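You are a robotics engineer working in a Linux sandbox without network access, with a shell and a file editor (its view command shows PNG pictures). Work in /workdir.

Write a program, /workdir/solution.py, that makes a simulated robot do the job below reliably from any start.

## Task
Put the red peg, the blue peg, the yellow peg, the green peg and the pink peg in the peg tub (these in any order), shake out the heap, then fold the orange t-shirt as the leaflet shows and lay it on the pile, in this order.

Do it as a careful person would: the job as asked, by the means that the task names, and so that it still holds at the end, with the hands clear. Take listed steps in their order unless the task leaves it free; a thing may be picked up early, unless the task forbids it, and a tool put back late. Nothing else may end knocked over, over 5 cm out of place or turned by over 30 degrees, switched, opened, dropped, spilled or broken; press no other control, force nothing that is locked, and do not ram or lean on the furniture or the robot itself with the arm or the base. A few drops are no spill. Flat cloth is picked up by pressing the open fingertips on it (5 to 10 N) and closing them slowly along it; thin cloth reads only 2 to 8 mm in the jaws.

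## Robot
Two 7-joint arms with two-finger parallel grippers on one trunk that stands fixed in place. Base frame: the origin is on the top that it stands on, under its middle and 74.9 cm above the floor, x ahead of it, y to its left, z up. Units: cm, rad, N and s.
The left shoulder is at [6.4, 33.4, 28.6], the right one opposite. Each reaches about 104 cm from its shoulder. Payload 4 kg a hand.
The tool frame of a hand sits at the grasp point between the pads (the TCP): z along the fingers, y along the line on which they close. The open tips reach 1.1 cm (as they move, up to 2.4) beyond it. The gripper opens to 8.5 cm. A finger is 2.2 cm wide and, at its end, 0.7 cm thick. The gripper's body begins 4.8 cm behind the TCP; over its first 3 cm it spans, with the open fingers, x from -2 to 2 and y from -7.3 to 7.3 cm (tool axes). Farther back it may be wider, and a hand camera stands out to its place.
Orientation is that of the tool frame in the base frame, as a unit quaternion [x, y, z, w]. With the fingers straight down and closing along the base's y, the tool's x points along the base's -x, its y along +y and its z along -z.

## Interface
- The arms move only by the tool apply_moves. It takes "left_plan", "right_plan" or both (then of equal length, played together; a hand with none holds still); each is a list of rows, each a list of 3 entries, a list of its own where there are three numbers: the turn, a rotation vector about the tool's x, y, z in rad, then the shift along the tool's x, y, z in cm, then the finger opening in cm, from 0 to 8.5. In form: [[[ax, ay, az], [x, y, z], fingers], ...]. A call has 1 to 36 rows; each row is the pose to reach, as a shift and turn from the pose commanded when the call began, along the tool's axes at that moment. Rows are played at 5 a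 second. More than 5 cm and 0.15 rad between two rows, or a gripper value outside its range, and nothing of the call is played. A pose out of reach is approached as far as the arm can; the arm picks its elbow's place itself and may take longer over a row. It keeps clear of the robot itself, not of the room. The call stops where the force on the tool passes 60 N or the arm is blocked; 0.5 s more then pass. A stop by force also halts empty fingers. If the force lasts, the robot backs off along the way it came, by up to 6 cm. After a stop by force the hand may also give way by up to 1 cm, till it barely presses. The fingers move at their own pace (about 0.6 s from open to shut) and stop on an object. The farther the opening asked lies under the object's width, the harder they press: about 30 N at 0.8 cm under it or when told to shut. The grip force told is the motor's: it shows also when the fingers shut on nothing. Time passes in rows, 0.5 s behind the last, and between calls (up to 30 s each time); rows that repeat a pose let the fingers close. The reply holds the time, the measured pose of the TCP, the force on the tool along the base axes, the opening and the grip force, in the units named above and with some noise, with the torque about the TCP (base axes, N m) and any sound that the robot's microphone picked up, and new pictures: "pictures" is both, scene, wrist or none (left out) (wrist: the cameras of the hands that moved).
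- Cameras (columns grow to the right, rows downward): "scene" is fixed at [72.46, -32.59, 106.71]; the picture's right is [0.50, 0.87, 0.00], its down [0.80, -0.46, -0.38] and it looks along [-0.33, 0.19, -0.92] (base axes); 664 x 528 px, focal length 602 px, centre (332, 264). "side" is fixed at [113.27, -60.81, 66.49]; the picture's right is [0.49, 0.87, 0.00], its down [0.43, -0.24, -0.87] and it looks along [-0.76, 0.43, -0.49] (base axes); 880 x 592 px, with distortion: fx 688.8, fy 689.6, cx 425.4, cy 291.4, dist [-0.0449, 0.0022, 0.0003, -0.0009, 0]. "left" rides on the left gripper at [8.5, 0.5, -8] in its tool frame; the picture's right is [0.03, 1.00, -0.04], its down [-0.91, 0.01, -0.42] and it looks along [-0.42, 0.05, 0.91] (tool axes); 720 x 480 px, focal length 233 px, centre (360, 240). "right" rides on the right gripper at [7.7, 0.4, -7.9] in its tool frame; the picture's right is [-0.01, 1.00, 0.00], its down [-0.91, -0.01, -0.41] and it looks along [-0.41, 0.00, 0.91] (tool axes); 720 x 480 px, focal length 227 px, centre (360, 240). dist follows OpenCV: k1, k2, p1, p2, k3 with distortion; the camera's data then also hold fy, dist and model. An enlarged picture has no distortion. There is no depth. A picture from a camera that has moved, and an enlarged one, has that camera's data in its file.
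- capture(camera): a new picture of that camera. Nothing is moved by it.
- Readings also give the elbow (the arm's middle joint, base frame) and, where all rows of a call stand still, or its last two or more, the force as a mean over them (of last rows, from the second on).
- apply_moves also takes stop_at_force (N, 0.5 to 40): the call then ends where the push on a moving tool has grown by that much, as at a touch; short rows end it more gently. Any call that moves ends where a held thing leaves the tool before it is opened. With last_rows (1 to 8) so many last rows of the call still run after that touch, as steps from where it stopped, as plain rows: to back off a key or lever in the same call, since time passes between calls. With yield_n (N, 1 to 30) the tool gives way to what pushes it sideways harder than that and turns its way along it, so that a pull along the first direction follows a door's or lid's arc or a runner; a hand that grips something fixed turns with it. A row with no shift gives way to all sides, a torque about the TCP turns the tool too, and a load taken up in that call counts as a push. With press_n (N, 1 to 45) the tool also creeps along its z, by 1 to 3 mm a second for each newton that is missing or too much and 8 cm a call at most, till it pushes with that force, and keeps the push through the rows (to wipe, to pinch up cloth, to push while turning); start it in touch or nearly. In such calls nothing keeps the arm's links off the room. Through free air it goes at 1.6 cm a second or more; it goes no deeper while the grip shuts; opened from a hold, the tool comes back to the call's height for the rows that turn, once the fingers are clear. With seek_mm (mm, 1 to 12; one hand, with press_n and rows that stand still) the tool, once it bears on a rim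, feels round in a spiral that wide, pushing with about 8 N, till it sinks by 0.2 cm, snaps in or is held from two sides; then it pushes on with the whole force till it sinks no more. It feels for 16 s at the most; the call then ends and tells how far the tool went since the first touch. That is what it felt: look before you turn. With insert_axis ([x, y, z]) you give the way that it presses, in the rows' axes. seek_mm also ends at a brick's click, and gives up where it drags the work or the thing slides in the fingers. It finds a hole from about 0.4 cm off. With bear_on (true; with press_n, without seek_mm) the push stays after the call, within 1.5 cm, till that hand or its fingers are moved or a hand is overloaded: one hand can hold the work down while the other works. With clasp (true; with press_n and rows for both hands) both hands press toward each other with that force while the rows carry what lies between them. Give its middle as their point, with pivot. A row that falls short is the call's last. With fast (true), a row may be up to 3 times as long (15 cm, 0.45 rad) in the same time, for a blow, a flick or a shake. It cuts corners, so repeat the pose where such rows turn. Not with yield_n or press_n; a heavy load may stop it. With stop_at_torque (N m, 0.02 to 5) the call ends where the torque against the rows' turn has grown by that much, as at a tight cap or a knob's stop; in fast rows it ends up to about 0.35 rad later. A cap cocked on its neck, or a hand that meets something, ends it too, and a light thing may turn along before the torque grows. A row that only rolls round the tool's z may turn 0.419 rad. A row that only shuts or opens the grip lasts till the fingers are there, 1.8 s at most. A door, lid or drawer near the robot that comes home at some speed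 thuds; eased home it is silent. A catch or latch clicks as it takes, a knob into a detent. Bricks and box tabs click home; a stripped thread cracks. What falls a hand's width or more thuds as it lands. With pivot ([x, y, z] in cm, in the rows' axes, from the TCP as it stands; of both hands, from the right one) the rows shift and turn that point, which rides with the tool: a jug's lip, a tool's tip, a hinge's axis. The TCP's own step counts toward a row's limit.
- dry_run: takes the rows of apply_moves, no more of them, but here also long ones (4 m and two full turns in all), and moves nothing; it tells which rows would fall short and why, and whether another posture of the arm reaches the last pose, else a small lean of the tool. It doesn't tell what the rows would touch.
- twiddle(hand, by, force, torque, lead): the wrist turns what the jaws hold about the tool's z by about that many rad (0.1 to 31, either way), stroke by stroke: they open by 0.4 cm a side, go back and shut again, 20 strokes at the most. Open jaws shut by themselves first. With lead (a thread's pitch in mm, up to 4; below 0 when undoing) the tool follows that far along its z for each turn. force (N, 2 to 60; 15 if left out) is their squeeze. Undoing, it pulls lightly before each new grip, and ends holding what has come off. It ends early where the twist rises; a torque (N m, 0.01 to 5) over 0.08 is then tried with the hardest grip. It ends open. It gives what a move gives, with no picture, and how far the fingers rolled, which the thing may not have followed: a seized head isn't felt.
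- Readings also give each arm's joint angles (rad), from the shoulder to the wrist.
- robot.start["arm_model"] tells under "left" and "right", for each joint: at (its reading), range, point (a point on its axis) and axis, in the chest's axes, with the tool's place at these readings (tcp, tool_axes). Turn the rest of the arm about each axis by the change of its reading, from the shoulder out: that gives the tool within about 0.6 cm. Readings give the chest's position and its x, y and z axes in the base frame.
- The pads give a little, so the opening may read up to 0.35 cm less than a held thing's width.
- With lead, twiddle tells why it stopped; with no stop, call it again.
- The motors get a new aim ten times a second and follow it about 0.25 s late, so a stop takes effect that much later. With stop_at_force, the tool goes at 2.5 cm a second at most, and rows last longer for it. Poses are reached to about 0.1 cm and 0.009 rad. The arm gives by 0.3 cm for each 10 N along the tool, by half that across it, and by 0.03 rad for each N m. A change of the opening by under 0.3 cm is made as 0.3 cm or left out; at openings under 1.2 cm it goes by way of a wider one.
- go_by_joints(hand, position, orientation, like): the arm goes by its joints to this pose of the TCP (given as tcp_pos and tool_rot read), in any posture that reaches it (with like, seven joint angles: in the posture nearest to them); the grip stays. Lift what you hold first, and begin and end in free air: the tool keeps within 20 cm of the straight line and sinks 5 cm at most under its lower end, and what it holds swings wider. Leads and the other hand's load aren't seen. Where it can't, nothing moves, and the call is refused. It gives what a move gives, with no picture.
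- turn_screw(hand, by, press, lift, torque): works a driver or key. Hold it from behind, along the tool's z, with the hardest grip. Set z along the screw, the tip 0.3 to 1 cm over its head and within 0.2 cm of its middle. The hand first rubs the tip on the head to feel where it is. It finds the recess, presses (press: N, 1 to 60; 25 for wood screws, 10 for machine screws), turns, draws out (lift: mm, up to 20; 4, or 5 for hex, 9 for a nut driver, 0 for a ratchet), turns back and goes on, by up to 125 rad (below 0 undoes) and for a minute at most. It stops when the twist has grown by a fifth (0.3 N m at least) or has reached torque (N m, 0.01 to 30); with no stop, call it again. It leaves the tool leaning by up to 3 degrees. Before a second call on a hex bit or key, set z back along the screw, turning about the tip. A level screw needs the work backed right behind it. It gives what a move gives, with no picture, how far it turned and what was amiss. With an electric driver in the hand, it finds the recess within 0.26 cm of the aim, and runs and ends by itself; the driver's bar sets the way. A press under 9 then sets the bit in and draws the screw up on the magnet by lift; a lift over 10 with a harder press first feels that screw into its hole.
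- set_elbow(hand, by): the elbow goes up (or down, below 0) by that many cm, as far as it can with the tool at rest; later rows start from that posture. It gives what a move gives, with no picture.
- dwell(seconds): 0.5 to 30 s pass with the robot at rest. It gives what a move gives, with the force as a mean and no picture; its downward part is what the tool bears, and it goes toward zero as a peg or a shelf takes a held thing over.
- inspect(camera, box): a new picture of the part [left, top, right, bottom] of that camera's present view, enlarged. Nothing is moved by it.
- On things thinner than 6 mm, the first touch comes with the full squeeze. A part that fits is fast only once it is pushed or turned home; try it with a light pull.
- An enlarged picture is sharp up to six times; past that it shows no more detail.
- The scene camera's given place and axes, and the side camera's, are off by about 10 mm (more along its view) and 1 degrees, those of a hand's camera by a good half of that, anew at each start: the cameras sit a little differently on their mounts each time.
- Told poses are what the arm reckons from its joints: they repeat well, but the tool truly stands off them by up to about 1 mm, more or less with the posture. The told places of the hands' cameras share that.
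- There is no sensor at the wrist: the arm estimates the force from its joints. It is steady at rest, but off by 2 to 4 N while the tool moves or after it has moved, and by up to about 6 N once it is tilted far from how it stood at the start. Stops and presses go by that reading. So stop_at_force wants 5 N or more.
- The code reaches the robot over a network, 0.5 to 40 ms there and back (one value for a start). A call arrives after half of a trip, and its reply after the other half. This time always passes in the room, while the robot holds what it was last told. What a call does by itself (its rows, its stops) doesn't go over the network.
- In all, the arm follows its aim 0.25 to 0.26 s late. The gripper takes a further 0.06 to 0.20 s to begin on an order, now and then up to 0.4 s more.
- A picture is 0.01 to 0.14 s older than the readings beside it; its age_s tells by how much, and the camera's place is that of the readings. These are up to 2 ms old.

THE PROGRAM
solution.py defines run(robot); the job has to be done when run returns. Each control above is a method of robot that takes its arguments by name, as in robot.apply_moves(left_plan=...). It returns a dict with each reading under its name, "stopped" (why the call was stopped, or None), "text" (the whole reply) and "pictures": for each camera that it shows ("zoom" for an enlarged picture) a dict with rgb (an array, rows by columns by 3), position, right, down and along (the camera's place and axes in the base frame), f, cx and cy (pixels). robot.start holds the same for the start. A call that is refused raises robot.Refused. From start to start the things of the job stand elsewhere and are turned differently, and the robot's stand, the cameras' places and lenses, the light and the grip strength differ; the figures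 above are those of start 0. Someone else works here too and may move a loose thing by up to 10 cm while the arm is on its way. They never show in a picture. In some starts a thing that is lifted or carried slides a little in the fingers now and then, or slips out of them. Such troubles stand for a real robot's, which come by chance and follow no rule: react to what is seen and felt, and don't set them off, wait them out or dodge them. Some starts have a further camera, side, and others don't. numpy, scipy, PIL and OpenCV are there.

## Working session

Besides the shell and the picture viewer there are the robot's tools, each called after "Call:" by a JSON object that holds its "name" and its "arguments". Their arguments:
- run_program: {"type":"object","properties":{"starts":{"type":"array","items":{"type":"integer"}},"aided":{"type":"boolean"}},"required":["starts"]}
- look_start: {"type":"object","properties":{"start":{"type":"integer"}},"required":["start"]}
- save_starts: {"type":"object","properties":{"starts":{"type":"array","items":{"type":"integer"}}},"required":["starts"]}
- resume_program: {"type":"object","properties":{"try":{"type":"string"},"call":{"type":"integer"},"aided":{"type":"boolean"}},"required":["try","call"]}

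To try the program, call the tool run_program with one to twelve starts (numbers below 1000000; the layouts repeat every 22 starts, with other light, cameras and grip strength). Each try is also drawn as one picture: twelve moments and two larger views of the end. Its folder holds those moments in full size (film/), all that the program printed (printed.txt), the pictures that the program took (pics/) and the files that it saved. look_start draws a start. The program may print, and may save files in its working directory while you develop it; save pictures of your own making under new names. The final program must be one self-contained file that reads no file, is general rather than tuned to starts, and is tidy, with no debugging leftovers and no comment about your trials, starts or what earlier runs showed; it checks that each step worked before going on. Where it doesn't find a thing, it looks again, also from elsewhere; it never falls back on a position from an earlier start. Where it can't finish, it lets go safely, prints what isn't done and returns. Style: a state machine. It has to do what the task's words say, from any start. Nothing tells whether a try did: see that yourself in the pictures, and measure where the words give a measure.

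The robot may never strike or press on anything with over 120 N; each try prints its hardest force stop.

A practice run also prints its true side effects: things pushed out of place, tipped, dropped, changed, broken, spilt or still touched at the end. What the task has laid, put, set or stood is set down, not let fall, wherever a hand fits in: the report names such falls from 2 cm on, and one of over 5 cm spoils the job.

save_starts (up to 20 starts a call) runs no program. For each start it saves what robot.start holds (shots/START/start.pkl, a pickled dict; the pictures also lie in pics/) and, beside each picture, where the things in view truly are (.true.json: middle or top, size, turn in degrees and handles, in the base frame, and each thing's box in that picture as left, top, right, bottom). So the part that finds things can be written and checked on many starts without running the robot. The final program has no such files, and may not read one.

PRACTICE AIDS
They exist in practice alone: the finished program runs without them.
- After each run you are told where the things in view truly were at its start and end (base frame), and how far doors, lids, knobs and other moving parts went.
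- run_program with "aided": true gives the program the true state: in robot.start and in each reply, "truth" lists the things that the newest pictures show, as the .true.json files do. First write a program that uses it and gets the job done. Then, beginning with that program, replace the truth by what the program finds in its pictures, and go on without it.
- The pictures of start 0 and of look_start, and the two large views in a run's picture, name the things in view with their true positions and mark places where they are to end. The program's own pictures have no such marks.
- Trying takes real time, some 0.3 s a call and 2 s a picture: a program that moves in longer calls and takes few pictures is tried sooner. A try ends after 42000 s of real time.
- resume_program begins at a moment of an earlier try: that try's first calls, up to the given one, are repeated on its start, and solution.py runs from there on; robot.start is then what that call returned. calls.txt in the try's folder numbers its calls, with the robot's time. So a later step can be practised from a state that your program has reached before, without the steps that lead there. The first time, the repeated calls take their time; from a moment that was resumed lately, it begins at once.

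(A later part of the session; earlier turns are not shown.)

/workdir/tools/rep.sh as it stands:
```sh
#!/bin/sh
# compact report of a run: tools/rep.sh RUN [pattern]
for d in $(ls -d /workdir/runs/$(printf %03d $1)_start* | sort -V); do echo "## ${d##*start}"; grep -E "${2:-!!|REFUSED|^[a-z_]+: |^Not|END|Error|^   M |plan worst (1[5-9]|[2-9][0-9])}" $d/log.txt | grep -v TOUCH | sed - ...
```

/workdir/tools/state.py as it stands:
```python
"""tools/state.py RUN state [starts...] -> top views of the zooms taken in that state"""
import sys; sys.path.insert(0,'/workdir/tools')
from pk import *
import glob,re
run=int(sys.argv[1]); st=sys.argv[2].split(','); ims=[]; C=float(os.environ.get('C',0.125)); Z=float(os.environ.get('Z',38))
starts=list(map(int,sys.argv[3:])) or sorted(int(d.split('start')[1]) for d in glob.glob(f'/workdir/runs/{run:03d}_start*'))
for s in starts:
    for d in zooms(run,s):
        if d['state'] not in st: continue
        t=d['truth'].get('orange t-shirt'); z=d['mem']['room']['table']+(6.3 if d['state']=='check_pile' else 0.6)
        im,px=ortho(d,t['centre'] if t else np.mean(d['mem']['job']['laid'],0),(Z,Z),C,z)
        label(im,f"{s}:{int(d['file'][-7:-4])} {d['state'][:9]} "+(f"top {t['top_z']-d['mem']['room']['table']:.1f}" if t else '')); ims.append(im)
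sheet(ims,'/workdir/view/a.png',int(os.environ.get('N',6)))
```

Call:
{"name": "run_program", "arguments": {"starts": [45,58,61,63,64,50,51,57,59,65,44,47], "aided": true}}

```text
start 45: the program ran to its end; ended at 806 s after 416 calls; force stops 0; side effects: none; picture: runs/034_start45/film.png
truly, at the start (base frame, cm): red peg middle [28.8, -25.5, 0.5], turned -38.0 degrees; peg tub inside top [17.0, -11.9, 1.2], turned 92.0 degrees; blue peg middle [28.2, -11.6, 1.4], turned 180.0 degrees; yellow peg middle [28.6, -6.1, 1.4], turned -177.0 degrees; green peg middle [41.6, -24.9, 0.5], turned -125.0 degrees; pink peg middle [41.7, -8.0, 1.4], turned -109.0 degrees; orange t-shirt middle [5.4, 15.9, 3.1], its own corners (two of the hem, then the upper outer ends) [[13.3, 16.8, 0.0], [6.1, 15.6, 0.0], [0.0, 25.5, 0.0], [11.3, 8.5, 0.0]], the middle of its top edge [-3.0, 17.7, 0.4], 20% lying open; peg board middle [27.0, -11.6, 0.4], turned 92.0 degrees
truly, at the end (base frame, cm): red peg middle [17.3, -7.3, 1.8], turned -1.0 degrees; peg tub inside top [17.1, -11.1, 1.2], turned 90.0 degrees; blue peg middle [17.3, -14.4, 1.8], turned 177.0 degrees; yellow peg middle [17.0, -8.9, 2.0], turned 175.0 degrees; green peg middle [16.9, -12.3, 2.0], turned -179.0 degrees; pink peg middle [17.0, -10.9, 1.8], turned 179.0 degrees; orange t-shirt middle [28.7, 51.6, 6.6], its own corners (two of the hem, then the upper outer ends) [[22.9, 46.8, 6.6], [20.8, 52.6, 6.3], [22.2, 56.4, 6.6], [26.0, 46.1, 6.9]], the middle of its top edge [17.9, 49.2, 5.1], 26% lying open; folded cream t-shirt middle [26.9, 50.6, 3.9], turned 103.0 degrees; folded blue t-shirt middle [26.7, 50.9, 1.8], turned 100.0 degrees; pile board middle [26.9, 51.1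, 0.4], turned 102.0 degrees

start 58: the program ran to its end; ended at 491 s after 251 calls; force stops 0; side effects: none; picture: runs/034_start58/film.png
truly, at the start (base frame, cm): red peg middle [28.3, -26.7, 1.0], turned -177.0 degrees; peg tub inside top [16.9, -21.2, 0.8], turned 89.0 degrees; blue peg middle [28.1, -21.3, 1.0], turned 177.0 degrees; yellow peg middle [28.7, -15.9, 1.0], turned -180.0 degrees; green peg middle [40.9, -32.4, 0.6], turned -117.0 degrees; pink peg middle [24.2, -35.0, 0.1], turned -87.0 degrees; orange t-shirt middle [10.0, 15.5, 2.7], its own corners (two of the hem, then the upper outer ends) [[17.8, 16.6, -0.4], [10.7, 15.2, -0.4], [4.3, 25.0, -0.4], [16.0, 8.3, -0.4]], the middle of its top edge [1.4, 17.1, 0.0], 21% lying open
truly, at the end (base frame, cm): red peg middle [16.8, -16.8, 1.4], turned 177.0 degrees; peg tub inside top [16.7, -21.1, 0.8], turned 90.0 degrees; blue peg middle [16.9, -24.7, 1.4], turned -178.0 degrees; yellow peg middle [16.8, -21.2, 1.4], turned -179.0 degrees; green peg middle [16.8, -18.6, 1.6], turned 173.0 degrees; pink peg middle [16.4, -23.3, 1.6], turned -180.0 degrees; orange t-shirt middle [30.4, 42.2, 6.2], its own corners (two of the hem, then the upper outer ends) [[25.2, 36.4, 5.3], [22.4, 41.2, 5.1], [22.1, 44.2, 5.8], [30.0, 34.6, 6.8]], the middle of its top edge [20.7, 35.5, 4.7], 27% lying open; folded cream t-shirt middle [29.7, 40.7, 3.5], turned 121.0 degrees; folded blue t-shirt middle [29.4, 41.8, 1.4], turned 118.0 degrees; pile board middle [29.5, 41.1, 0.0], turned 119.0 degrees

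start 61: the program ran to its end; ended at 71 s after 38 calls; force stops 0; side effects: none; picture: runs/034_start61/film.png
truly, at the start (base frame, cm): red peg middle [17.6, -30.3, 0.5], turned 8.0 degrees; peg tub inside top [19.4, -16.7, 1.2], turned 86.0 degrees; blue peg middle [30.5, -17.4, 1.4], turned 174.0 degrees; yellow peg middle [31.5, -12.1, 1.4], turned 177.0 degrees; green peg middle [46.7, -25.5, 0.7], turned -118.0 degrees; pink peg middle [43.1, -14.0, 1.4], turned -83.0 degrees; orange t-shirt middle [14.9, 16.5, 3.1], its own corners (two of the hem, then the upper outer ends) [[22.7, 18.0, 0.1], [15.6, 16.2, 0.1], [8.7, 25.6, 0.0], [21.4, 9.6, 0.0]], the middle of its top edge [6.3, 17.6, 0.4], 21% lying open
truly, at the end (base frame, cm): red peg middle [17.6, -30.3, 0.5], turned 8.0 degrees; peg tub inside top [19.4, -16.7, 1.2], turned 86.0 degrees; blue peg middle [30.5, -17.4, 1.4], turned 174.0 degrees; yellow peg middle [31.5, -12.1, 1.4], turned 177.0 degrees; green peg middle [46.7, -25.5, 0.7], turned -118.0 degrees; pink peg middle [43.1, -14.0, 1.4], turned -83.0 degrees; orange t-shirt middle [14.9, 16.5, 3.1], its own corners (two of the hem, then the upper outer ends) [[22.7, 18.0, 0.1], [15.6, 16.2, 0.1], [8.7, 25.6, 0.0], [21.4, 9.6, 0.0]], the middle of its top edge [6.3, 17.6, 0.4], 21% lying open; folded cream t-shirt middle [37.5, 45.5, 3.9], turned 101.0 degrees; folded blue t-shirt middle [37.3, 45.7, 1.8], turned 99.0 degrees; pile board middle [37.5, 46.0, 0.4], turned 100.0 degrees

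start 63: the program ran to its end; ended at 488 s after 255 calls; force stops 0; side effects: none; picture: runs/034_start63/film.png
truly, at the start (base frame, cm): red peg middle [27.7, -31.4, -0.1], turned 29.0 degrees; peg tub inside top [19.2, -18.0, 0.6], turned 89.0 degrees; blue peg middle [30.4, -18.3, 0.8], turned 177.0 degrees; yellow peg middle [31.1, -12.9, 0.8], turned 180.0 degrees; green peg middle [43.2, -26.7, 0.8], turned -85.0 degrees; pink peg middle [40.3, -15.1, 0.8], turned -174.0 degrees; orange t-shirt middle [13.1, 16.2, 2.5], its own corners (two of the hem, then the upper outer ends) [[20.7, 18.4, -0.5], [13.9, 16.0, -0.5], [6.1, 24.7, -0.6], [20.2, 9.9, -0.6]], the middle of its top edge [4.5, 16.5, -0.2], 20% lying open; peg board middle [29.2, -18.2, -0.2], turned 89.0 degrees
truly, at the end (base frame, cm): red peg middle [19.0, -17.4, 1.2], turned -2.0 degrees; peg tub inside top [19.0, -17.7, 0.6], turned 88.0 degrees; blue peg middle [19.3, -21.2, 1.2], turned 180.0 degrees; yellow peg middle [19.0, -13.1, 1.2], turned 172.0 degrees; green peg middle [18.9, -15.0, 1.4], turned 179.0 degrees; pink peg middle [18.9, -18.8, 1.4], turned 176.0 degrees; orange t-shirt middle [33.2, 45.8, 5.9], its own corners (two of the hem, then the upper outer ends) [[25.5, 40.8, 4.9], [26.1, 47.6, 6.0], [27.4, 50.4, 5.6], [31.2, 40.3, 5.8]], the middle of its top edge [21.3, 44.9, 4.5], 27% lying open; folded cream t-shirt middle [31.0, 46.0, 3.3], turned 101.0 degrees; folded blue t-shirt middle [30.8, 46.2, 1.2], turned 98.0 degrees; pile board middle [31.0, 46.5, -0.2], turned 99.0 degrees

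start 64: the program ran to its end; ended at 821 s after 402 calls; force stops 0; side effects: wa peg board was pushed out of place; picture: runs/034_start64/film.png
truly, at the start (base frame, cm): red peg middle [23.6, -16.3, 0.7], turned 177.0 degrees; peg tub inside top [12.8, -9.6, 0.5], turned 83.0 degrees; blue peg middle [24.0, -10.9, 0.7], turned 171.0 degrees; yellow peg middle [25.2, -5.6, 0.7], turned 174.0 degrees; green peg middle [35.2, -25.9, -0.2], turned -60.0 degrees; pink peg middle [36.7, -9.6, 0.7], turned 91.0 degrees; orange t-shirt middle [30.9, 19.6, 2.1], its own corners (two of the hem, then the upper outer ends) [[38.4, 20.2, 0.0], [34.6, 20.8, -0.6], [28.4, 30.7, -0.7], [37.5, 17.4, -0.7]], the middle of its top edge [24.6, 22.5, -0.7], 19% lying open; peg board middle [22.8, -10.7, -0.3], turned 83.0 degrees
truly, at the end (base frame, cm): red peg middle [24.3, -34.8, 1.1], turned 168.0 degrees; peg tub inside top [24.9, -33.1, 0.5], turned 83.0 degrees; blue peg middle [25.5, -29.7, 1.1], turned 173.0 degrees; yellow peg middle [24.3, -36.6, 1.1], turned 173.0 degrees; green peg middle [25.3, -31.4, 1.1], turned -6.0 degrees; pink peg middle [25.0, -33.2, 1.1], turned -9.0 degrees; orange t-shirt middle [28.5, 22.7, -0.1], its own corners (two of the hem, then the upper outer ends) [[27.1, 15.9, -0.6], [1.9, 22.2, 0.7], [26.3, -0.6, -0.6], [45.7, 40.6, 1.0]], the middle of its top edge [44.2, 17.7, -0.6], 64% lying open; folded cream t-shirt middle [28.2, 52.9, 3.2], turned 97.0 degrees; folded blue t-shirt middle [28.0, 53.2, 1.1], turned 94.0 degrees; pile board middle [28.3, 53.4, -0.3], turned 95.0 degrees

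start 50: the program ran to its end; ended at 552 s after 287 calls; force stops 0; side effects: none; picture: runs/034_start50/film.png
truly, at the start (base frame, cm): red peg middle [18.6, -22.6, 1.5], turned 96.0 degrees; peg tub inside top [23.5, -10.9, 1.3], turned 2.0 degrees; blue peg middle [29.8, -37.3, 1.4], turned 75.0 degrees; yellow peg middle [29.4, -22.5, 1.5], turned 93.0 degrees; green peg middle [14.8, -38.2, 1.2], turned -119.0 degrees; pink peg middle [11.4, -14.6, 0.6], turned 75.0 degrees; orange t-shirt middle [59.3, -3.8, 3.1], its own corners (two of the hem, then the upper outer ends) [[63.1, -10.8, 0.1], [59.3, -4.5, 0.1], [66.2, 4.9, 0.1], [54.7, -12.0, 0.1]], the middle of its top edge [57.9, 4.8, 0.5], 21% lying open; folding leaflet middle [65.6, 23.1, 13.2], turned 6.0 degrees; peg tub middle [23.5, -10.9, 2.7], turned 2.0 degrees
truly, at the end (base frame, cm): red peg middle [19.8, -11.6, 1.9], turned 99.0 degrees; peg tub inside top [23.9, -11.7, 1.3], turned 2.0 degrees; blue peg middle [25.7, -11.4, 1.9], turned 93.0 degrees; yellow peg middle [24.1, -11.5, 1.9], turned 98.0 degrees; green peg middle [22.0, -11.5, 1.9], turned -88.0 degrees; pink peg middle [27.6, -11.6, 1.9], turned 87.0 degrees; orange t-shirt middle [83.9, -23.7, 6.6], its own corners (two of the hem, then the upper outer ends) [[83.8, -15.2, 6.6], [89.7, -16.7, 5.9], [91.0, -23.4, 7.3], [79.3, -18.6, 6.7]], the middle of its top edge [88.0, -13.2, 5.2], 26% lying open; folding leaflet middle [66.3, 25.1, 13.2], turned 2.0 degrees

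start 51: the program ran to its end; ended at 486 s after 259 calls; force stops 0; side effects: none; picture: runs/034_start51/film.png
truly, at the start (base frame, cm): red peg middle [26.6, -38.3, 1.4], turned -149.0 degrees; peg tub inside top [26.9, -13.6, 1.2], turned 0.0 degrees; blue peg middle [26.9, -24.8, 1.4], turned 88.0 degrees; yellow peg middle [33.2, -39.1, 1.4], turned -34.0 degrees; green peg middle [16.3, -39.7, 0.7], turned -42.0 degrees; pink peg middle [13.8, -21.7, 0.5], turned 66.0 degrees; orange t-shirt middle [59.7, -5.2, 3.1], its own corners (two of the hem, then the upper outer ends) [[61.4, -12.9, 0.0], [59.4, -5.9, 0.0], [68.6, 1.3, 0.0], [53.0, -11.9, 0.0]], the middle of its top edge [60.5, 3.4, 0.4], 20% lying open; peg tub middle [26.9, -13.6, 2.6], turned 0.0 degrees; folding leaflet middle [62.5, 20.5, 13.2], turned 3.0 degrees; peg board middle [26.9, -23.6, 0.3], turned 0.0 degrees
truly, at the end (base frame, cm): red peg middle [26.6, -13.7, 1.8], turned -89.0 degrees; peg tub inside top [26.9, -13.7, 1.2], turned 0.0 degrees; blue peg middle [30.4, -13.7, 1.8], turned 89.0 degrees; yellow peg middle [28.3, -14.3, 1.8], turned -84.0 degrees; green peg middle [25.0, -14.0, 2.0], turned -88.0 degrees; pink peg middle [23.1, -13.8, 1.8], turned -90.0 degrees; orange t-shirt middle [89.6, -21.9, 6.3], its own corners (two of the hem, then the upper outer ends) [[83.7, -16.7, 5.6], [91.3, -13.5, 5.4], [93.9, -12.4, 6.0], [81.2, -18.9, 5.5]], the middle of its top edge [83.7, -10.7, 5.1], 30% lying open; folding leaflet middle [62.5, 20.5, 13.2], turned 3.0 degrees

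start 57: the program ran to its end; ended at 630 s after 323 calls; force stops 0; side effects: none; picture: runs/034_start57/film.png
truly, at the start (base frame, cm): red peg middle [19.2, -19.5, 1.4], turned 93.0 degrees; peg tub inside top [24.8, -8.1, 1.2], turned -1.0 degrees; blue peg middle [24.6, -19.3, 1.4], turned 87.0 degrees; yellow peg middle [30.0, -20.0, 1.4], turned 90.0 degrees; green peg middle [10.7, -22.5, 0.5], turned -122.0 degrees; pink peg middle [26.4, -32.7, 1.4], turned 157.0 degrees; orange t-shirt middle [53.9, -0.2, 3.1], its own corners (two of the hem, then the upper outer ends) [[55.0, -8.0, 0.0], [53.6, -0.9, 0.0], [63.3, 5.5, 0.0], [46.6, -6.3, 0.0]], the middle of its top edge [55.4, 8.4, 0.4], 21% lying open; folding leaflet middle [51.3, 25.2, 13.2], turned 2.0 degrees; peg tub middle [24.8, -8.1, 2.6], turned -1.0 degrees
truly, at the end (base frame, cm): red peg middle [20.9, -8.2, 1.8], turned 90.0 degrees; peg tub inside top [24.8, -8.1, 1.2], turned -1.0 degrees; blue peg middle [28.0, -8.5, 1.8], turned 90.0 degrees; yellow peg middle [24.6, -8.2, 1.8], turned 89.0 degrees; green peg middle [26.3, -8.2, 1.8], turned -91.0 degrees; pink peg middle [22.3, -8.4, 2.0], turned -93.0 degrees; orange t-shirt middle [98.0, -15.1, 6.3], its own corners (two of the hem, then the upper outer ends) [[90.2, -6.5, 5.9], [100.2, -5.4, 6.0], [101.5, -6.7, 6.7], [90.5, -16.0, 6.4]], the middle of its top edge [93.1, -5.3, 5.3], 27% lying open; folding leaflet middle [51.3, 25.2, 13.2], turned 2.0 degrees

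start 59: the program ran to its end; ended at 450 s after 233 calls; force stops 0; side effects: none; picture: runs/034_start59/film.png
truly, at the start (base frame, cm): red peg middle [19.2, -37.5, 0.1], turned -40.0 degrees; peg tub inside top [28.3, -10.6, 0.8], turned 5.0 degrees; blue peg middle [29.3, -21.8, 1.0], turned 93.0 degrees; yellow peg middle [34.7, -21.9, 1.0], turned 96.0 degrees; green peg middle [17.1, -28.4, 0.1], turned 114.0 degrees; pink peg middle [33.6, -36.8, 0.8], turned -141.0 degrees; orange t-shirt middle [65.0, 1.7, 2.6], its own corners (two of the hem, then the upper outer ends) [[65.5, -6.2, -0.4], [64.7, 1.0, -0.4], [74.8, 6.7, -0.4], [57.4, -3.9, -0.4]], the middle of its top edge [67.2, 10.1, 0.0], 20% lying open; folding leaflet middle [52.4, 27.0, 12.7], turned 11.0 degrees; peg tub middle [28.3, -10.6, 2.2], turned 5.0 degrees; peg board middle [29.2, -20.6, -0.1], turned 5.0 degrees
truly, at the end (base frame, cm): red peg middle [26.4, -10.8, 1.8], turned -86.0 degrees; peg tub inside top [28.3, -10.6, 0.8], turned 5.0 degrees; blue peg middle [31.8, -10.5, 1.4], turned 95.0 degrees; yellow peg middle [24.5, -10.7, 1.4], turned 99.0 degrees; green peg middle [28.3, -10.8, 1.4], turned 97.0 degrees; pink peg middle [29.9, -11.1, 1.4], turned -82.0 degrees; orange t-shirt middle [97.8, -13.7, 6.0], its own corners (two of the hem, then the upper outer ends) [[92.6, -7.5, 5.2], [101.0, -4.9, 4.9], [103.0, -7.8, 6.6], [90.2, -10.2, 6.7]], the middle of its top edge [95.8, -2.5, 4.7], 28% lying open; folding leaflet middle [52.4, 27.0, 12.7], turned 11.0 degrees

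start 65: the program ran to its end; ended at 557 s after 306 calls; force stops 0; side effects: none; picture: runs/034_start65/film.png
truly, at the start (base frame, cm): red peg middle [53.8, -44.3, 1.1], turned 178.0 degrees; peg tub inside top [42.9, -37.7, 0.9], turned 84.0 degrees; blue peg middle [54.1, -38.9, 1.1], turned 172.0 degrees; yellow peg middle [51.3, -52.3, 0.2], turned 130.0 degrees; green peg middle [69.0, -36.5, 1.1], turned 72.0 degrees; pink peg middle [64.8, -53.6, 0.2], turned 45.0 degrees; orange t-shirt middle [37.7, -8.3, 2.8], its own corners (two of the hem, then the upper outer ends) [[45.6, -8.1, -0.2], [38.3, -8.7, -0.2], [33.1, 1.7, -0.3], [42.9, -16.2, -0.3]], the middle of its top edge [29.4, -5.8, 0.2], 21% lying open; peg tub middle [42.9, -37.7, 2.3], turned 84.0 degrees; folding leaflet middle [16.3, 0.2, 12.9], turned 83.0 degrees; peg board middle [52.9, -38.7, 0.1], turned 84.0 degrees
truly, at the end (base frame, cm): red peg middle [42.5, -41.3, 1.5], turned 172.0 degrees; peg tub inside top [42.9, -37.7, 0.9], turned 84.0 degrees; blue peg middle [43.3, -34.4, 1.5], turned 175.0 degrees; yellow peg middle [43.2, -37.7, 1.5], turned -7.0 degrees; green peg middle [43.2, -36.1, 1.5], turned -3.0 degrees; pink peg middle [42.9, -39.6, 1.5], turned -9.0 degrees; orange t-shirt middle [60.5, 29.6, 6.1], its own corners (two of the hem, then the upper outer ends) [[53.6, 26.6, 5.2], [54.5, 32.9, 5.9], [52.2, 35.3, 6.1], [62.2, 25.6, 6.9]], the middle of its top edge [48.8, 24.7, 4.9], 28% lying open; peg tub middle [42.9, -37.7, 2.3], turned 84.0 degrees; peg board middle [52.9, -38.7, 0.1], turned 84.0 degrees; folded cream t-shirt middle [58.1, 30.1, 3.7], turned 95.0 degrees; folded blue t-shirt middle [57.9, 30.4, 1.5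], turned 93.0 degrees; pile board middle [58.1, 30.6, 0.1], turned 94.0 degrees

start 44: the program ran to its end; ended at 822 s after 426 calls; force stops 0; side effects: wa tee is still touched; picture: runs/034_start44/film.png
truly, at the start (base frame, cm): red peg middle [23.7, -23.7, 0.6], turned 100.0 degrees; peg tub inside top [27.8, -11.7, 0.4], turned 6.0 degrees; blue peg middle [15.6, -24.2, -0.3], turned -77.0 degrees; yellow peg middle [34.5, -22.8, 0.6], turned 97.0 degrees; green peg middle [16.5, -35.7, -0.3], turned 150.0 degrees; pink peg middle [33.1, -36.8, 0.6], turned 125.0 degrees; orange t-shirt middle [62.1, -2.2, 2.3], its own corners (two of the hem, then the upper outer ends) [[66.6, -8.8, -0.7], [62.1, -3.0, -0.7], [68.0, 7.1, -0.8], [58.3, -10.8, -0.8]], the middle of its top edge [59.8, 6.2, -0.4], 21% lying open; peg tub middle [27.8, -11.7, 1.8], turned 6.0 degrees; peg board middle [28.9, -21.6, -0.4], turned 6.0 degrees; folding leaflet middle [51.6, 24.7, 12.4], turned 7.0 degrees
truly, at the end (base frame, cm): red peg middle [31.5, -11.3, 1.0], turned 98.0 degrees; peg tub inside top [27.8, -11.7, 0.4], turned 6.0 degrees; blue peg middle [27.9, -11.9, 1.0], turned -83.0 degrees; yellow peg middle [24.1, -12.1, 1.0], turned 97.0 degrees; green peg middle [26.3, -12.4, 1.0], turned -89.0 degrees; pink peg middle [29.3, -11.6, 1.2], turned 101.0 degrees; orange t-shirt middle [59.5, -15.5, -0.2], its own corners (two of the hem, then the upper outer ends) [[70.3, 8.5, 1.0], [84.7, -17.2, 0.2], [59.3, -27.3, -0.8], [38.3, -6.2, 0.2]], the middle of its top edge [44.0, -28.3, -0.7], 79% lying open; peg board middle [28.9, -21.6, -0.4], turned 6.0 degrees; peg tub middle [27.8, -11.7, 1.8], turned 6.0 degrees; folding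 leaflet middle [51.5, 25.3, 12.4], turned 8.0 degrees; folded cream t-shirt middle [95.4, -11.7, 3.1], turned 25.0 degrees; pile board middle [95.9, -11.6, -0.4], turned 23.0 degrees

start 47: the program ran to its end; ended at 793 s after 405 calls; force stops 0; side effects: wa pile board was pushed out of place; picture: runs/034_start47/film.png
truly, at the start (base frame, cm): red peg middle [23.1, -24.8, 0.9], turned 99.0 degrees; peg tub inside top [27.5, -12.9, 0.7], turned 5.0 degrees; blue peg middle [15.6, -30.9, 0.0], turned 156.0 degrees; yellow peg middle [33.9, -24.2, 0.9], turned 96.0 degrees; green peg middle [25.7, -34.3, 0.9], turned 89.0 degrees; pink peg middle [18.1, -38.7, 0.2], turned 62.0 degrees; orange t-shirt middle [59.0, -1.0, 2.6], its own corners (two of the hem, then the upper outer ends) [[59.5, -9.0, -0.4], [58.6, -1.7, -0.4], [68.8, 4.0, -0.5], [51.3, -6.6, -0.5]], the middle of its top edge [61.2, 7.4, -0.1], 21% lying open; folding leaflet middle [59.0, 23.2, 12.7], turned 0.0 degrees; peg tub middle [27.5, -12.9, 2.1], turned 5.0 degrees
truly, at the end (base frame, cm): red peg middle [30.9, -12.8, 1.3], turned 94.0 degrees; peg tub inside top [27.5, -12.9, 0.7], turned 5.0 degrees; blue peg middle [27.0, -13.0, 1.3], turned 101.0 degrees; yellow peg middle [23.9, -13.2, 1.3], turned 95.0 degrees; green peg middle [29.2, -12.6, 1.3], turned 98.0 degrees; pink peg middle [25.1, -13.4, 2.2], turned -92.0 degrees; orange t-shirt middle [72.6, -4.7, 5.9], its own corners (two of the hem, then the upper outer ends) [[81.4, -0.3, 4.8], [80.8, -10.9, 5.7], [75.2, -11.3, 5.8], [77.0, 0.1, 5.7]], the middle of its top edge [84.7, -5.7, 4.6], 28% lying open; folding leaflet middle [59.0, 23.2, 12.7], turned 0.0 degrees
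```

```bash
cd /workdir && W=190 tools/rep.sh 34 '!!|REFUSED|^[a-z_]+: |^Not|END|Error|^   M c[0-9]+ (fold|check)' | grep -v TOUCH; python3 tools/state.py 34 check_pile
```

```text
## 44
c136 apply_m4 L[67.9,-1.5,48] h-15 l[35,-36] o0.0 F[-0,-1,0] sw0 R[39.2,-11.4,48] h0 l[10,7] o0.36 F[-1,-1,0] sw0 !! stopped in row 4 (left hand): the held thing left the tool
lay_by_shoulders: what was held left the fingers
M c263 fold_hem length=43.6 width=17.2 out=0.773 off=-0.0405 w3=16.9 w20=17.3 w35=17.2 at [50.0, 11.0] 290 open 0.49
M c273 check_packet length=21.5 width=17.4 out=0.46 fill=0.955 at [61.0, -18.0] 291 open 0.25
M c299 check_pile length=22.9 width=18.8 dv=0.00527 du=-0.195 turn=1.87 edges=0.629 out=0.85 fill=0.915 at [60.0, -18.0] 291 open 0.27
M c308 check_packet length=19.5 width=19.2 out=3.21 fill=0.953 at [63.0, -18.0] 336 open 0.24
return_pile: a move fell short
if _S["t"] > 820: raise RuntimeError("CAP")
RuntimeError: CAP
END t=821.6 real=4107 cpu=56
## 45
M c251 fold_hem length=43.4 width=15.8 out=0.87 off=-0.436 w3=17 w20=16.1 w35=14.3 at [31.0, -19.0] 104 open 0.45
M c352 fold_hem length=43.9 width=16.9 out=0.763 off=-0.126 w3=14.6 w20=17.6 w35=17.1 at [23.0, 22.0] 278 open 0.47
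M c363 check_packet length=21.5 width=17.3 out=0.748 fill=0.956 at [27.0, -9.0] 279 open 0.24
M c390 check_pile length=21 width=17.3 dv=0.0271 du=-0.574 turn=-0.415 edges=1.46 out=0.788 fill=0.932 at [27.0, -9.0] 279 open 0.26
END t=806.1 real=3523 cpu=66
## 47
fold_sides: the fingers closed on nothing
M c264 fold_hem length=43.1 width=17.2 out=0.848 off=0.151 w3=16.9 w20=17.3 w35=17.1 at [76.0, -6.0] 211 open 0.5
M c275 check_packet length=22.2 width=17.7 out=0.443 fill=0.925 at [49.0, -22.0] 213 open 0.25
fetch_pile: a move fell short
M c290 check_packet length=22.2 width=17.7 out=0.487 fill=0.925 at [49.0, -22.0] 213 open 0.25
fetch_pile: a move fell short
M c305 check_packet length=22.2 width=17.7 out=0.422 fill=0.925 at [49.0, -22.0] 213 open 0.25
fetch_pile: a move fell short
M c319 check_packet length=22.2 width=17.7 out=0.429 fill=0.925 at [49.0, -22.0] 213 open 0.25
fetch_pile: a move fell short
M c333 check_packet length=22.2 width=17.7 out=0.436 fill=0.924 at [49.0, -22.0] 213 open 0.25
fetch_pile: a move fell short
M c347 check_packet length=22.2 width=17.7 out=0.431 fill=0.925 at [49.0, -22.0] 213 open 0.25
fetch_pile: a move fell short
M c361 check_packet length=22.2 width=17.6 out=0.446 fill=0.923 at [49.0, -22.0] 213 open 0.25
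M c379 check_pile length=23.1 width=18.2 dv=-0.22 du=-0.0702 turn=2.02 edges=0.844 out=0.723 fill=0.926 at [49.0, -22.0] 213 open 0.28
return_pile: the arms can't get there
return_pile: the arms can't get there
return_pile: the arms can't get there
return_pile: the arms can't get there
return_pile: the arms can't get there
Not done: put the pile back in its place
END t=793.2 real=3059 cpu=86
## 50
M c203 fold_hem length=43.8 width=18 out=0.237 off=-0.0661 w3=16.8 w20=18.3 w35=18.5 at [30.0, 1.0] 300 open 0.52
M c214 check_packet length=21.8 width=18.3 out=0.166 fill=0.937 at [45.0, -27.0] 298 open 0.26
fetch_pile: a move fell short
M c229 check_packet length=21.8 width=18.2 out=0.181 fill=0.936 at [45.0, -27.0] 298 open 0.26
M c257 check_pile length=22.5 width=17.3 dv=-0.164 du=-0.0539 turn=-3.69 edges=1.61 out=0.817 fill=0.939 at [45.0, -27.0] 298 open 0.26
return_pile: a move fell short
END t=551.5 real=2290 cpu=48
## 51
M c195 fold_hem length=42.6 width=17.7 out=1.6 off=-0.113 w3=16.2 w20=17.6 w35=18.4 at [50.0, 3.0] 279 open 0.49
M c205 fold_hem length=42.3 width=17.1 out=0.812 off=-0.424 w3=16.2 w20=17.3 w35=16.5 at [50.0, 3.0] 279 open 0.47
M c215 check_packet length=22.5 width=17.4 out=0.902 fill=0.953 at [55.0, -28.0] 279 open 0.26
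M c243 check_pile length=24.4 width=18.5 dv=-0.174 du=0.917 turn=4.06 edges=1.99 out=0.433 fill=0.93 at [55.0, -28.0] 278 open 0.29
return_pile: a move fell short
END t=486.2 real=2098 cpu=32
## 57
M c179 fold_hem length=44.2 width=17.6 out=0.778 off=-0.107 w3=16.9 w20=17.6 w35=17.3 at [45.0, 8.0] 296 open 0.51
M c189 check_packet length=22.1 width=17.5 out=0.662 fill=0.944 at [59.0, -21.0] 299 open 0.26
fetch_pile: a move fell short
M c204 check_packet length=22.2 width=17.5 out=0.694 fill=0.943 at [59.0, -21.0] 299 open 0.26
fetch_pile: a move fell short
M c219 check_packet length=22.1 width=17.5 out=0.691 fill=0.941 at [59.0, -21.0] 299 open 0.26
fetch_pile: a move fell short
M c234 check_packet length=22.2 width=17.5 out=0.61 fill=0.942 at [59.0, -21.0] 298 open 0.26
fetch_pile: a move fell short
M c248 check_packet length=22.2 width=17.6 out=0.721 fill=0.939 at [59.0, -21.0] 300 open 0.26
fetch_pile: a move fell short
M c263 check_packet length=22.1 width=17.6 out=0.631 fill=0.94 at [59.0, -21.0] 299 open 0.26
fetch_pile: a move fell short
M c278 check_packet length=22.2 width=17.6 out=0.668 fill=0.939 at [59.0, -21.0] 300 open 0.26
M c305 check_pile length=22.7 width=18.5 dv=-0.398 du=-0.0411 turn=2.34 edges=0.896 out=0.901 fill=0.915 at [59.0, -21.0] 300 open 0.27
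return_pile: a move fell short
END t=630.3 real=2347 cpu=66
## 58
M c186 fold_hem length=43.3 width=18.1 out=0.431 off=0.733 w3=16.9 w20=18.6 w35=17.4 at [19.0, 16.0] 285 open 0.5
M c197 check_packet length=22.5 width=18 out=0.634 fill=0.93 at [27.0, -14.0] 284 open 0.26
M c223 check_pile length=21.7 width=17.9 dv=0.896 du=-0.912 turn=1.49 edges=1.74 out=0.369 fill=0.939 at [27.0, -14.0] 284 open 0.26
return_pile: a move fell short
END t=491.0 real=2007 cpu=42
## 59
M c180 fold_hem length=43.7 width=17.1 out=0.517 off=-0.146 w3=16.3 w20=17.3 w35=17.2 at [48.0, 10.0] 288 open 0.48
M c190 check_packet length=22.8 width=17.3 out=0.523 fill=0.923 at [58.0, -20.0] 288 open 0.25
M c217 check_pile length=23.6 width=18.4 dv=0.136 du=0.735 turn=3.15 edges=1.65 out=0.519 fill=0.933 at [58.0, -19.0] 289 open 0.28
return_pile: a move fell short
END t=449.8 real=2052 cpu=32
## 61
Not done: put the pegs in the tub; shake out the heap; fold the t-shirt; lay it neatly on the pile
END t=70.6 real=78 cpu=10
## 63
M c194 fold_hem length=43.3 width=17.2 out=0.446 off=0.289 w3=16.3 w20=17.4 w35=17 at [21.0, -23.0] 73 open 0.49
c195 apply_m12 L[14.3,-21.9,7.2] h20 l[-11,-12] o3.71 F[-0,-1,2] sw5 R[26.4,-25.6,6.2] h-16 l[-23,8] o3.78 F[0,1,1] sw12 !! left hand out of reach: row 11 (row 11: the arm would meet the oth
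M c207 check_packet length=22 width=17.2 out=0.635 fill=0.937 at [29.0, 7.0] 71 open 0.25
M c231 check_pile length=23.5 width=17.1 dv=-0.692 du=0.434 turn=0.84 edges=1.5 out=0.7 fill=0.938 at [29.0, 7.0] 71 open 0.27
END t=488.4 real=2152 cpu=41
## 64
M c215 fold_hem length=43.5 width=17.9 out=1.7 off=0.158 w3=16 w20=17.3 w35=18.7 at [21.0, -19.0] 85 open 0.5
M c227 fold_hem length=43 width=17.2 out=1.88 off=-0.202 w3=16.3 w20=16.9 w35=18.9 at [21.0, -19.0] 85 open 0.49
M c237 check_packet length=22.4 width=19.2 out=0.644 fill=0.912 at [23.0, 13.0] 91 open 0.27
M c264 check_pile length=22.9 width=19.2 dv=-1.22 du=-1.5 turn=0.655 edges=1.76 out=2.45 fill=0.937 at [23.0, 13.0] 91 open 0.31
c273 apply_m15 L[41.9,44,36.2] h-45 l[0,0] o5.52 F[-1,0,-0] sw15 R[26.1,11.3,35.3] h90 l[0,-0] o4.0 F[1,0,-1] sw9 !! right hand out of reach: row 15 (row 15: the arm would meet the other arm
M c280 check_packet length=16.9 width=17.1 out=1.63 fill=0.954 at [22.0, 12.0] 118 open 0.18
c334 apply_m36 L[34.3,21.9,23.6] h-160 l[20,3] o3.64 F[2,0,2] sw9 R[34.9,10.9,4.4] h-12 l[0,0] o3.56 F[0,0,0] sw9 !! left hand out of reach: row 24 (row 24: the arm would meet the other arm;
REFUSED go_by_joints go_by_joints was refused: it found no way there; nothing moved
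lay_by_shoulders: go_by_joints was refused: it found no way there; nothing moved
c349 apply_m36 L[34.2,22.4,23.9] h-158 l[10,4] o3.64 F[2,-0,0] sw5 R[34.7,10.8,4.4] h-12 l[-0,0] o3.56 F[2,-0,0] sw10 !! left hand out of reach: row 23 (row 23: the arm would meet the other 
c352 apply_m18 L[34.3,22.3,24] h-159 l[11,4] o3.6 F[2,1,1] sw5 R[34.9,10.8,4.3] h-13 l[0,0] o3.56 F[0,0,-0] sw9 !! left hand out of reach: row 2 (row 2: the arm would meet the other arm; sho
c355 apply_m18 L[34.4,22.5,24.1] h-158 l[10,4] o3.64 F[2,0,0] sw5 R[34.9,10.8,4.3] h-12 l[0,0] o3.56 F[1,0,-0] sw7 !! left hand out of reach: row 2 (row 2: the arm would meet the other arm; 
lay_by_shoulders: a move fell short
if _S["t"] > 820: raise RuntimeError("CAP")
RuntimeError: CAP
END t=821.4 real=3537 cpu=67
## 65
M c254 fold_hem length=43.1 width=17.6 out=0.334 off=0.417 w3=16.6 w20=17.9 w35=17.7 at [34.0, -8.0] 0 open 0.48
M c266 check_packet length=22.5 width=17.6 out=0.603 fill=0.907 at [65.0, -8.0] 1 open 0.25
M c292 check_pile length=24 width=17.9 dv=-0.898 du=0.658 turn=3.87 edges=2.02 out=0.804 fill=0.937 at [66.0, -7.0] 1 open 0.28
END t=557.2 real=2880 cpu=41
/workdir/view/a.png (608, 1824, 3)
```

View /workdir/view/a.png

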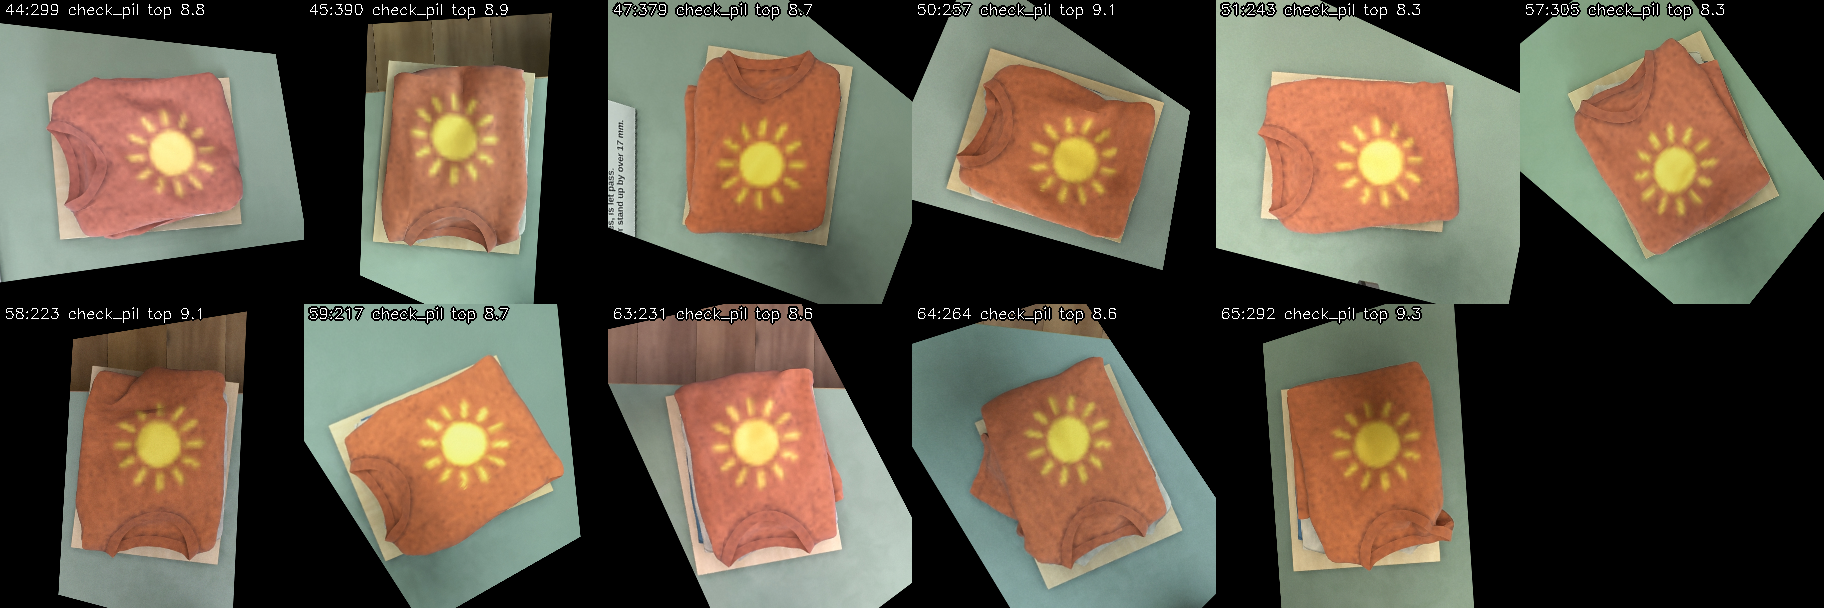

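```bash
cd /workdir && cat tools/cl.sh; W=250 tools/cl.sh 34 47:276-287 57:306-320 58:224-238
```

```text
#!/bin/bash
# cl.sh RUN start:from-to ...
r=$(printf %03d $1); shift
for a in "$@"; do s=${a%%:*}; x=${a#*:}; echo "## $s"; awk -v a=${x%-*} -v b=${x#*-} '{ if (match($0,/^   c[0-9]+/)) n=substr($1,2)+0; if (n>=a && n<=b && $0 !~ /^==/) print }' /workdir/runs/${r}_start$s/log.txt | sed -E 's/\[[0-9]+s\] t=[0-9.]+ //; s/^ +//; s/ qL.*//; s/apply_m/m/; s/# open.*//; s/ sw[0-5]\b//g' | cut -c1-${W:-200}; done
## 47
c276 m10 R[83.3,-20.4,22.8] h30 l[27,-8] o3.96 F[0,0,0]
c277 capture
pile [94.0, -12.2] 111.0 true [93.9, -12.0, 3.4] 19.0
c278 m16 L[81.4,0.9,9.8] h-69 l[20,-7] o0.0 F[2,2,1] R[93.3,-30.4,9.1] h96 l[32,3] o0.0 F[1,1,0] sw9
c279 set_elb R[93.4,-30.4,10.1] h96 l[32,3] o0.0 F[1,1,-1]
c280 m5 L[81.5,1,-0.2] h-69 l[32,6] o0.0 F[0,1,1] R[93.6,-30.4,-0.3] h111 l[30,12] o0.0 F[2,1,-1]
c281 m2 L[82.3,-1.1,-0.4] h-69 l[32,6] o0.0 F[0,3,2] R[92.7,-28.2,-0.3] h111 l[30,12] o0.0 F[2,-0,1]
c282 m5 L[82.9,-1.4,-0.4] h-69 l[32,7] o0.0 F[-5,13,2] R[92.4,-28.3,-0.3] h110 l[30,10] o0.0 F[7,-11,-3]
c283 m32 L[84.2,0.3,0.3] h-143 l[21,-15] o0.0 F[18,12,-1] R[59.9,-12.5,-0.1] h36 l[-1,-1] o0.0 F[-11,-12,9]
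c284 m5 L[85.4,0.5,9.6] h-137 l[27,-19] o0.0 F[2,2,-1] R[58,-12.9,10] h28 l[-0,-0] o0.0 F[2,0,-1]
fetch_pile: a move fell short
c285 m1 L[85.5,0.5,10.6] h-137 l[27,-19] o2.8 F[2,1,0] R[58.1,-12.9,10.2] h28 l[-0,-0] o2.8 F[2,1,-1]
c286 m2 L[87.7,6,12.8] h-137 l[27,-19] o2.8 F[1,1,0] R[60.2,-18.6,13.3] h28 l[-0,-0] o2.8 F[0,-0,-1]
c287 m11 L[42.1,44,36.2] h-45 l[0,0] o3.08 F[2,1,0] R[42,-43.9,36] h30 l[0,-0] o3.08 F[1,1,0]
## 57
c306 m7 R[68.9,1.2,25.1] h-60 l[11,4] o3.97 F[0,-1,0]
c307 capture
pile [78.6, -3.4] 27.0 true [78.9, -3.2, 3.9] -63.0
c308 m15 L[90.7,10.4,10.9] h27 l[31,-12] o0.0 F[-0,-1,3] R[60.5,-4.8,10.7] h12 l[7,2] o0.0 F[1,-1,-0] sw12
c309 dwell
c310 set_elb R[60.5,-4.8,10.6] h12 l[7,2] o0.0 F[1,0,-0]
c311 m5 L[90.3,10.5,0] h42 l[26,-20] o0.0 F[0,-1,-0] R[60.5,-4.8,0.1] h27 l[6,3] o0.0 F[0,-1,0]
c312 m2 L[88.4,9.5,0.3] h42 l[26,-20] o0.0 F[-1,1,1] R[62.5,-3.7,0.2] h27 l[5,3] o0.0 F[1,-2,-1]
c313 m5 L[88,9.7,0.3] h42 l[27,-19] o0.0 F[10,5,-2] R[62.9,-3.4,-0] h27 l[4,2] o0.0 F[-13,-9,4]
c314 m34 L[88.3,-0.6,0.2] h99 l[41,1] o0.0 F[-6,17,7] sw7 R[94.9,-28.8,0.2] h97 l[31,8] o0.0 F[4,-17,-2]
c315 m5 L[87,-0.4,10.3] h103 l[33,1] o0.0 F[-1,0,-1] R[94.9,-29.1,10.6] h103 l[33,0] o0.0 F[0,0,-2]
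return_pile: a move fell short
c316 m1 L[87,-0.4,11.3] h103 l[33,1] o2.82 F[-1,-1,-0] R[94.9,-29.1,11.6] h103 l[33,0] o2.82 F[-1,-2,0]
c317 m2 L[89.2,5.1,13.6] h103 l[33,0] o2.82 F[-1,-0,1] R[95,-32,13.8] h103 l[33,1] o2.82 F[2,0,1]
c318 m12 L[42.1,44.1,35.8] h60 l[0,0] o3.07 F[-1,1,-0] R[42.1,-43.9,36.2] h45 l[-0,-0] o3.07 F[-0,-1,-0]
c319 m10 R[79.6,-20.2,23] h30 l[23,5] o4.0 F[-0,-2,-0]
c320 capture
pile [97.8, -13.5] 103.3 true [97.6, -13.2, 3.9] 16.0
## 58
c224 m4 L[48.7,34.8,25.6] h90 l[-0,-0] o4.08 F[1,1,2] sw9
c225 set_elb L[48.8,34.8,25.6] h90 l[0,-0] o4.08 F[3,1,1] sw7
c226 capture
pile [39.3, 40.5] 175.0 true [38.7, 40.7, 3.5] 84.0
c227 m15 L[40.4,54.7,10.2] h85 l[-0,-0] o0.0 F[0,-1,0] sw8 R[38.2,26.2,9.9] h85 l[9,6] o0.0 F[-0,-1,1]
c228 m5 L[40.5,54.7,-0.2] h85 l[0,-0] o0.0 F[-0,1,1] sw8 R[38,26.3,-0.3] h85 l[8,5] o0.0 F[-0,0,1]
c229 m2 L[40.3,52.5,-0.2] h85 l[0,0] o0.0 F[1,2,0] sw8 R[38.3,28.4,-0.3] h85 l[8,6] o0.0 F[-1,-0,1]
c230 m5 L[40.3,52.2,-0.2] h85 l[0,1] o0.0 F[2,14,0] sw8 R[38.3,28.8,-0.3] h85 l[9,4] o0.0 F[-5,-13,6]
c231 m17 L[24.4,50.7,-0.3] h118 l[-7,-3] o0.0 F[-8,15,2] sw10 R[37.1,31,-0.3] h117 l[6,8] o0.0 F[14,-15,4]
c232 m4 L[23.3,52.2,10] h123 l[-0,0] o0.0 F[3,-1,0] sw8 R[36.7,30.3,10.1] h123 l[3,10] o0.0 F[-0,1,0]
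return_pile: a move fell short
c233 m1 L[23.3,52.2,10.2] h123 l[-0,0] o2.81 F[1,-0,-1] sw8 R[36.7,30.3,10.5] h123 l[3,10] o2.81 F[0,1,0]
c234 m2 L[18.8,56.2,13.3] h123 l[0,0] o2.81 F[1,-0,1] sw6 R[42.1,27.7,13.4] h123 l[3,10] o2.81 F[-1,1,1]
c235 m13 L[42,44.1,36] h105 l[0,-0] o3.08 F[1,1,3] R[42.1,-43.9,36.1] h45 l[-0,-0] o3.08 F[-0,-0,1]
c236 m9 L[28.9,32.8,25.5] h135 l[-0,0] o4.0 F[3,-0,0]
c237 capture
pile [30.9, 41.2] 212.7 true [29.7, 40.7, 3.5] 121.0
c238 m6 L[42,43.9,36.1] h120 l[-0,-0] o4.0 F[1,-1,2] R[30.8,-49.9,24.8] h90 l[-14,5] o4.0 F[0,1,2]
```

```bash
cd /workdir && grep -v '^   c' runs/034_start61/log.txt | cut -c1-260; cat tools/surv.py | head -60
```

```text
== survey t=0 c0
   room {'table': -0.4, 'leaflet': ([-21.2, -37.1], 12), 'pile': ([12.7, 18.8], 176), 'board': ([-7.5, 52.8], 136), 'tub': ([-14.7, 59.8], 226), 'heap': None}
== survey t=23.3 c11
   room {'table': -0.4, 'leaflet': ([-9.1, -34.8], 176), 'pile': ([13.5, 18.5], 0), 'board': ([-37.4, 61.4], 88), 'tub': ([-37.1, 71.4], 178), 'heap': None}
== survey t=39.7 c22
   room {'table': -0.4, 'leaflet': None, 'pile': ([13.5, 17.6], 108), 'board': ([-37.4, 61.4], 88), 'tub': ([-37.1, 71.4], 178), 'heap': None}
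== survey t=58.4 c33
   room {'table': -0.4, 'leaflet': None, 'pile': ([13.5, 17.6], 108), 'board': ([-37.4, 61.4], 88), 'tub': ([-37.1, 71.4], 178), 'heap': None}
== stop t=58.4 c33
== clear_hands t=58.4 c33
Not done: put the pegs in the tub; shake out the heap; fold the t-shirt; lay it neatly on the pile
END t=70.6 real=78 cpu=10
"""survey check on all runs"""
from pk import *
import math
def err(f, t):
    if f is None or t is None: return "None"
    c = t.get("centre") or t.get("top"); return f"{S.norm(f.origin - c[:2]):4.1f} {((math.degrees(f.angle) - t['yaw']) + 45) % 90 - 45:3.0f}"
def cases(starts=None, every=False):
    out = {}
    for d in sorted(glob.glob("/workdir/runs/0*_start*")):
        run, s = int(os.path.basename(d)[:3]), int(d.split("start")[1])
        if (len(glob.glob(d + "/p*.pkl")) > 7 and run >= 26 or os.path.exists(d + "/survey.pkl")) and (not starts or s in starts): out[(s, run) if every else s] = (run, s, d)
    return sorted(out.values(), key=lambda c: (c[1] % 22, c[0]))
def get(run, s, d):
    c = f"/tmp/surv_{run}_{s}.pkl"
    if run >= 26:
        ds = [load(f) for f in files(run, s)[:8]]; truth = ds[-1]["truth"]; mem = ds[6]["mem"]
        return [S.View(x["pic"], x["hand"], mem["tint"][x["hand"]]).corrected(mem["error"]) for x in ds[:6]], truth
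    L = pickle.load(open(d + "/survey.pkl", "rb")); truth = {}; views = []; tint = {}
    for a, b in L:
        rep = a if isinstance(a, dict) else b
        for x in rep["truth"]: truth[x["name"]] = x
        for h, p in rep["pictures"].items():
            if h in S.HANDS and len(views) < 6: v = S.View(p, h, tint.get(h)); tint.setdefault(h, v.tint); views.append(v)
    e = S.Eyes(None); e.calibrate(views); return views, truth
if __name__ == "__main__":
  for run, s, d in cases(list(map(int, sys.argv[1:])), os.environ.get("ALL")):
    views, truth = get(run, s, d)
    r = S.Room(); ok = r.survey(views)
    print(s, run, ok, "leaflet", err(r.leaflet, truth.get("folding leaflet")), "pile", err(r.pile, truth.get("folded cream t-shirt")), "board", err(r.board, truth.get("peg board")), "tub", err(r.tub, truth.get("peg tub")), flush=True)
```

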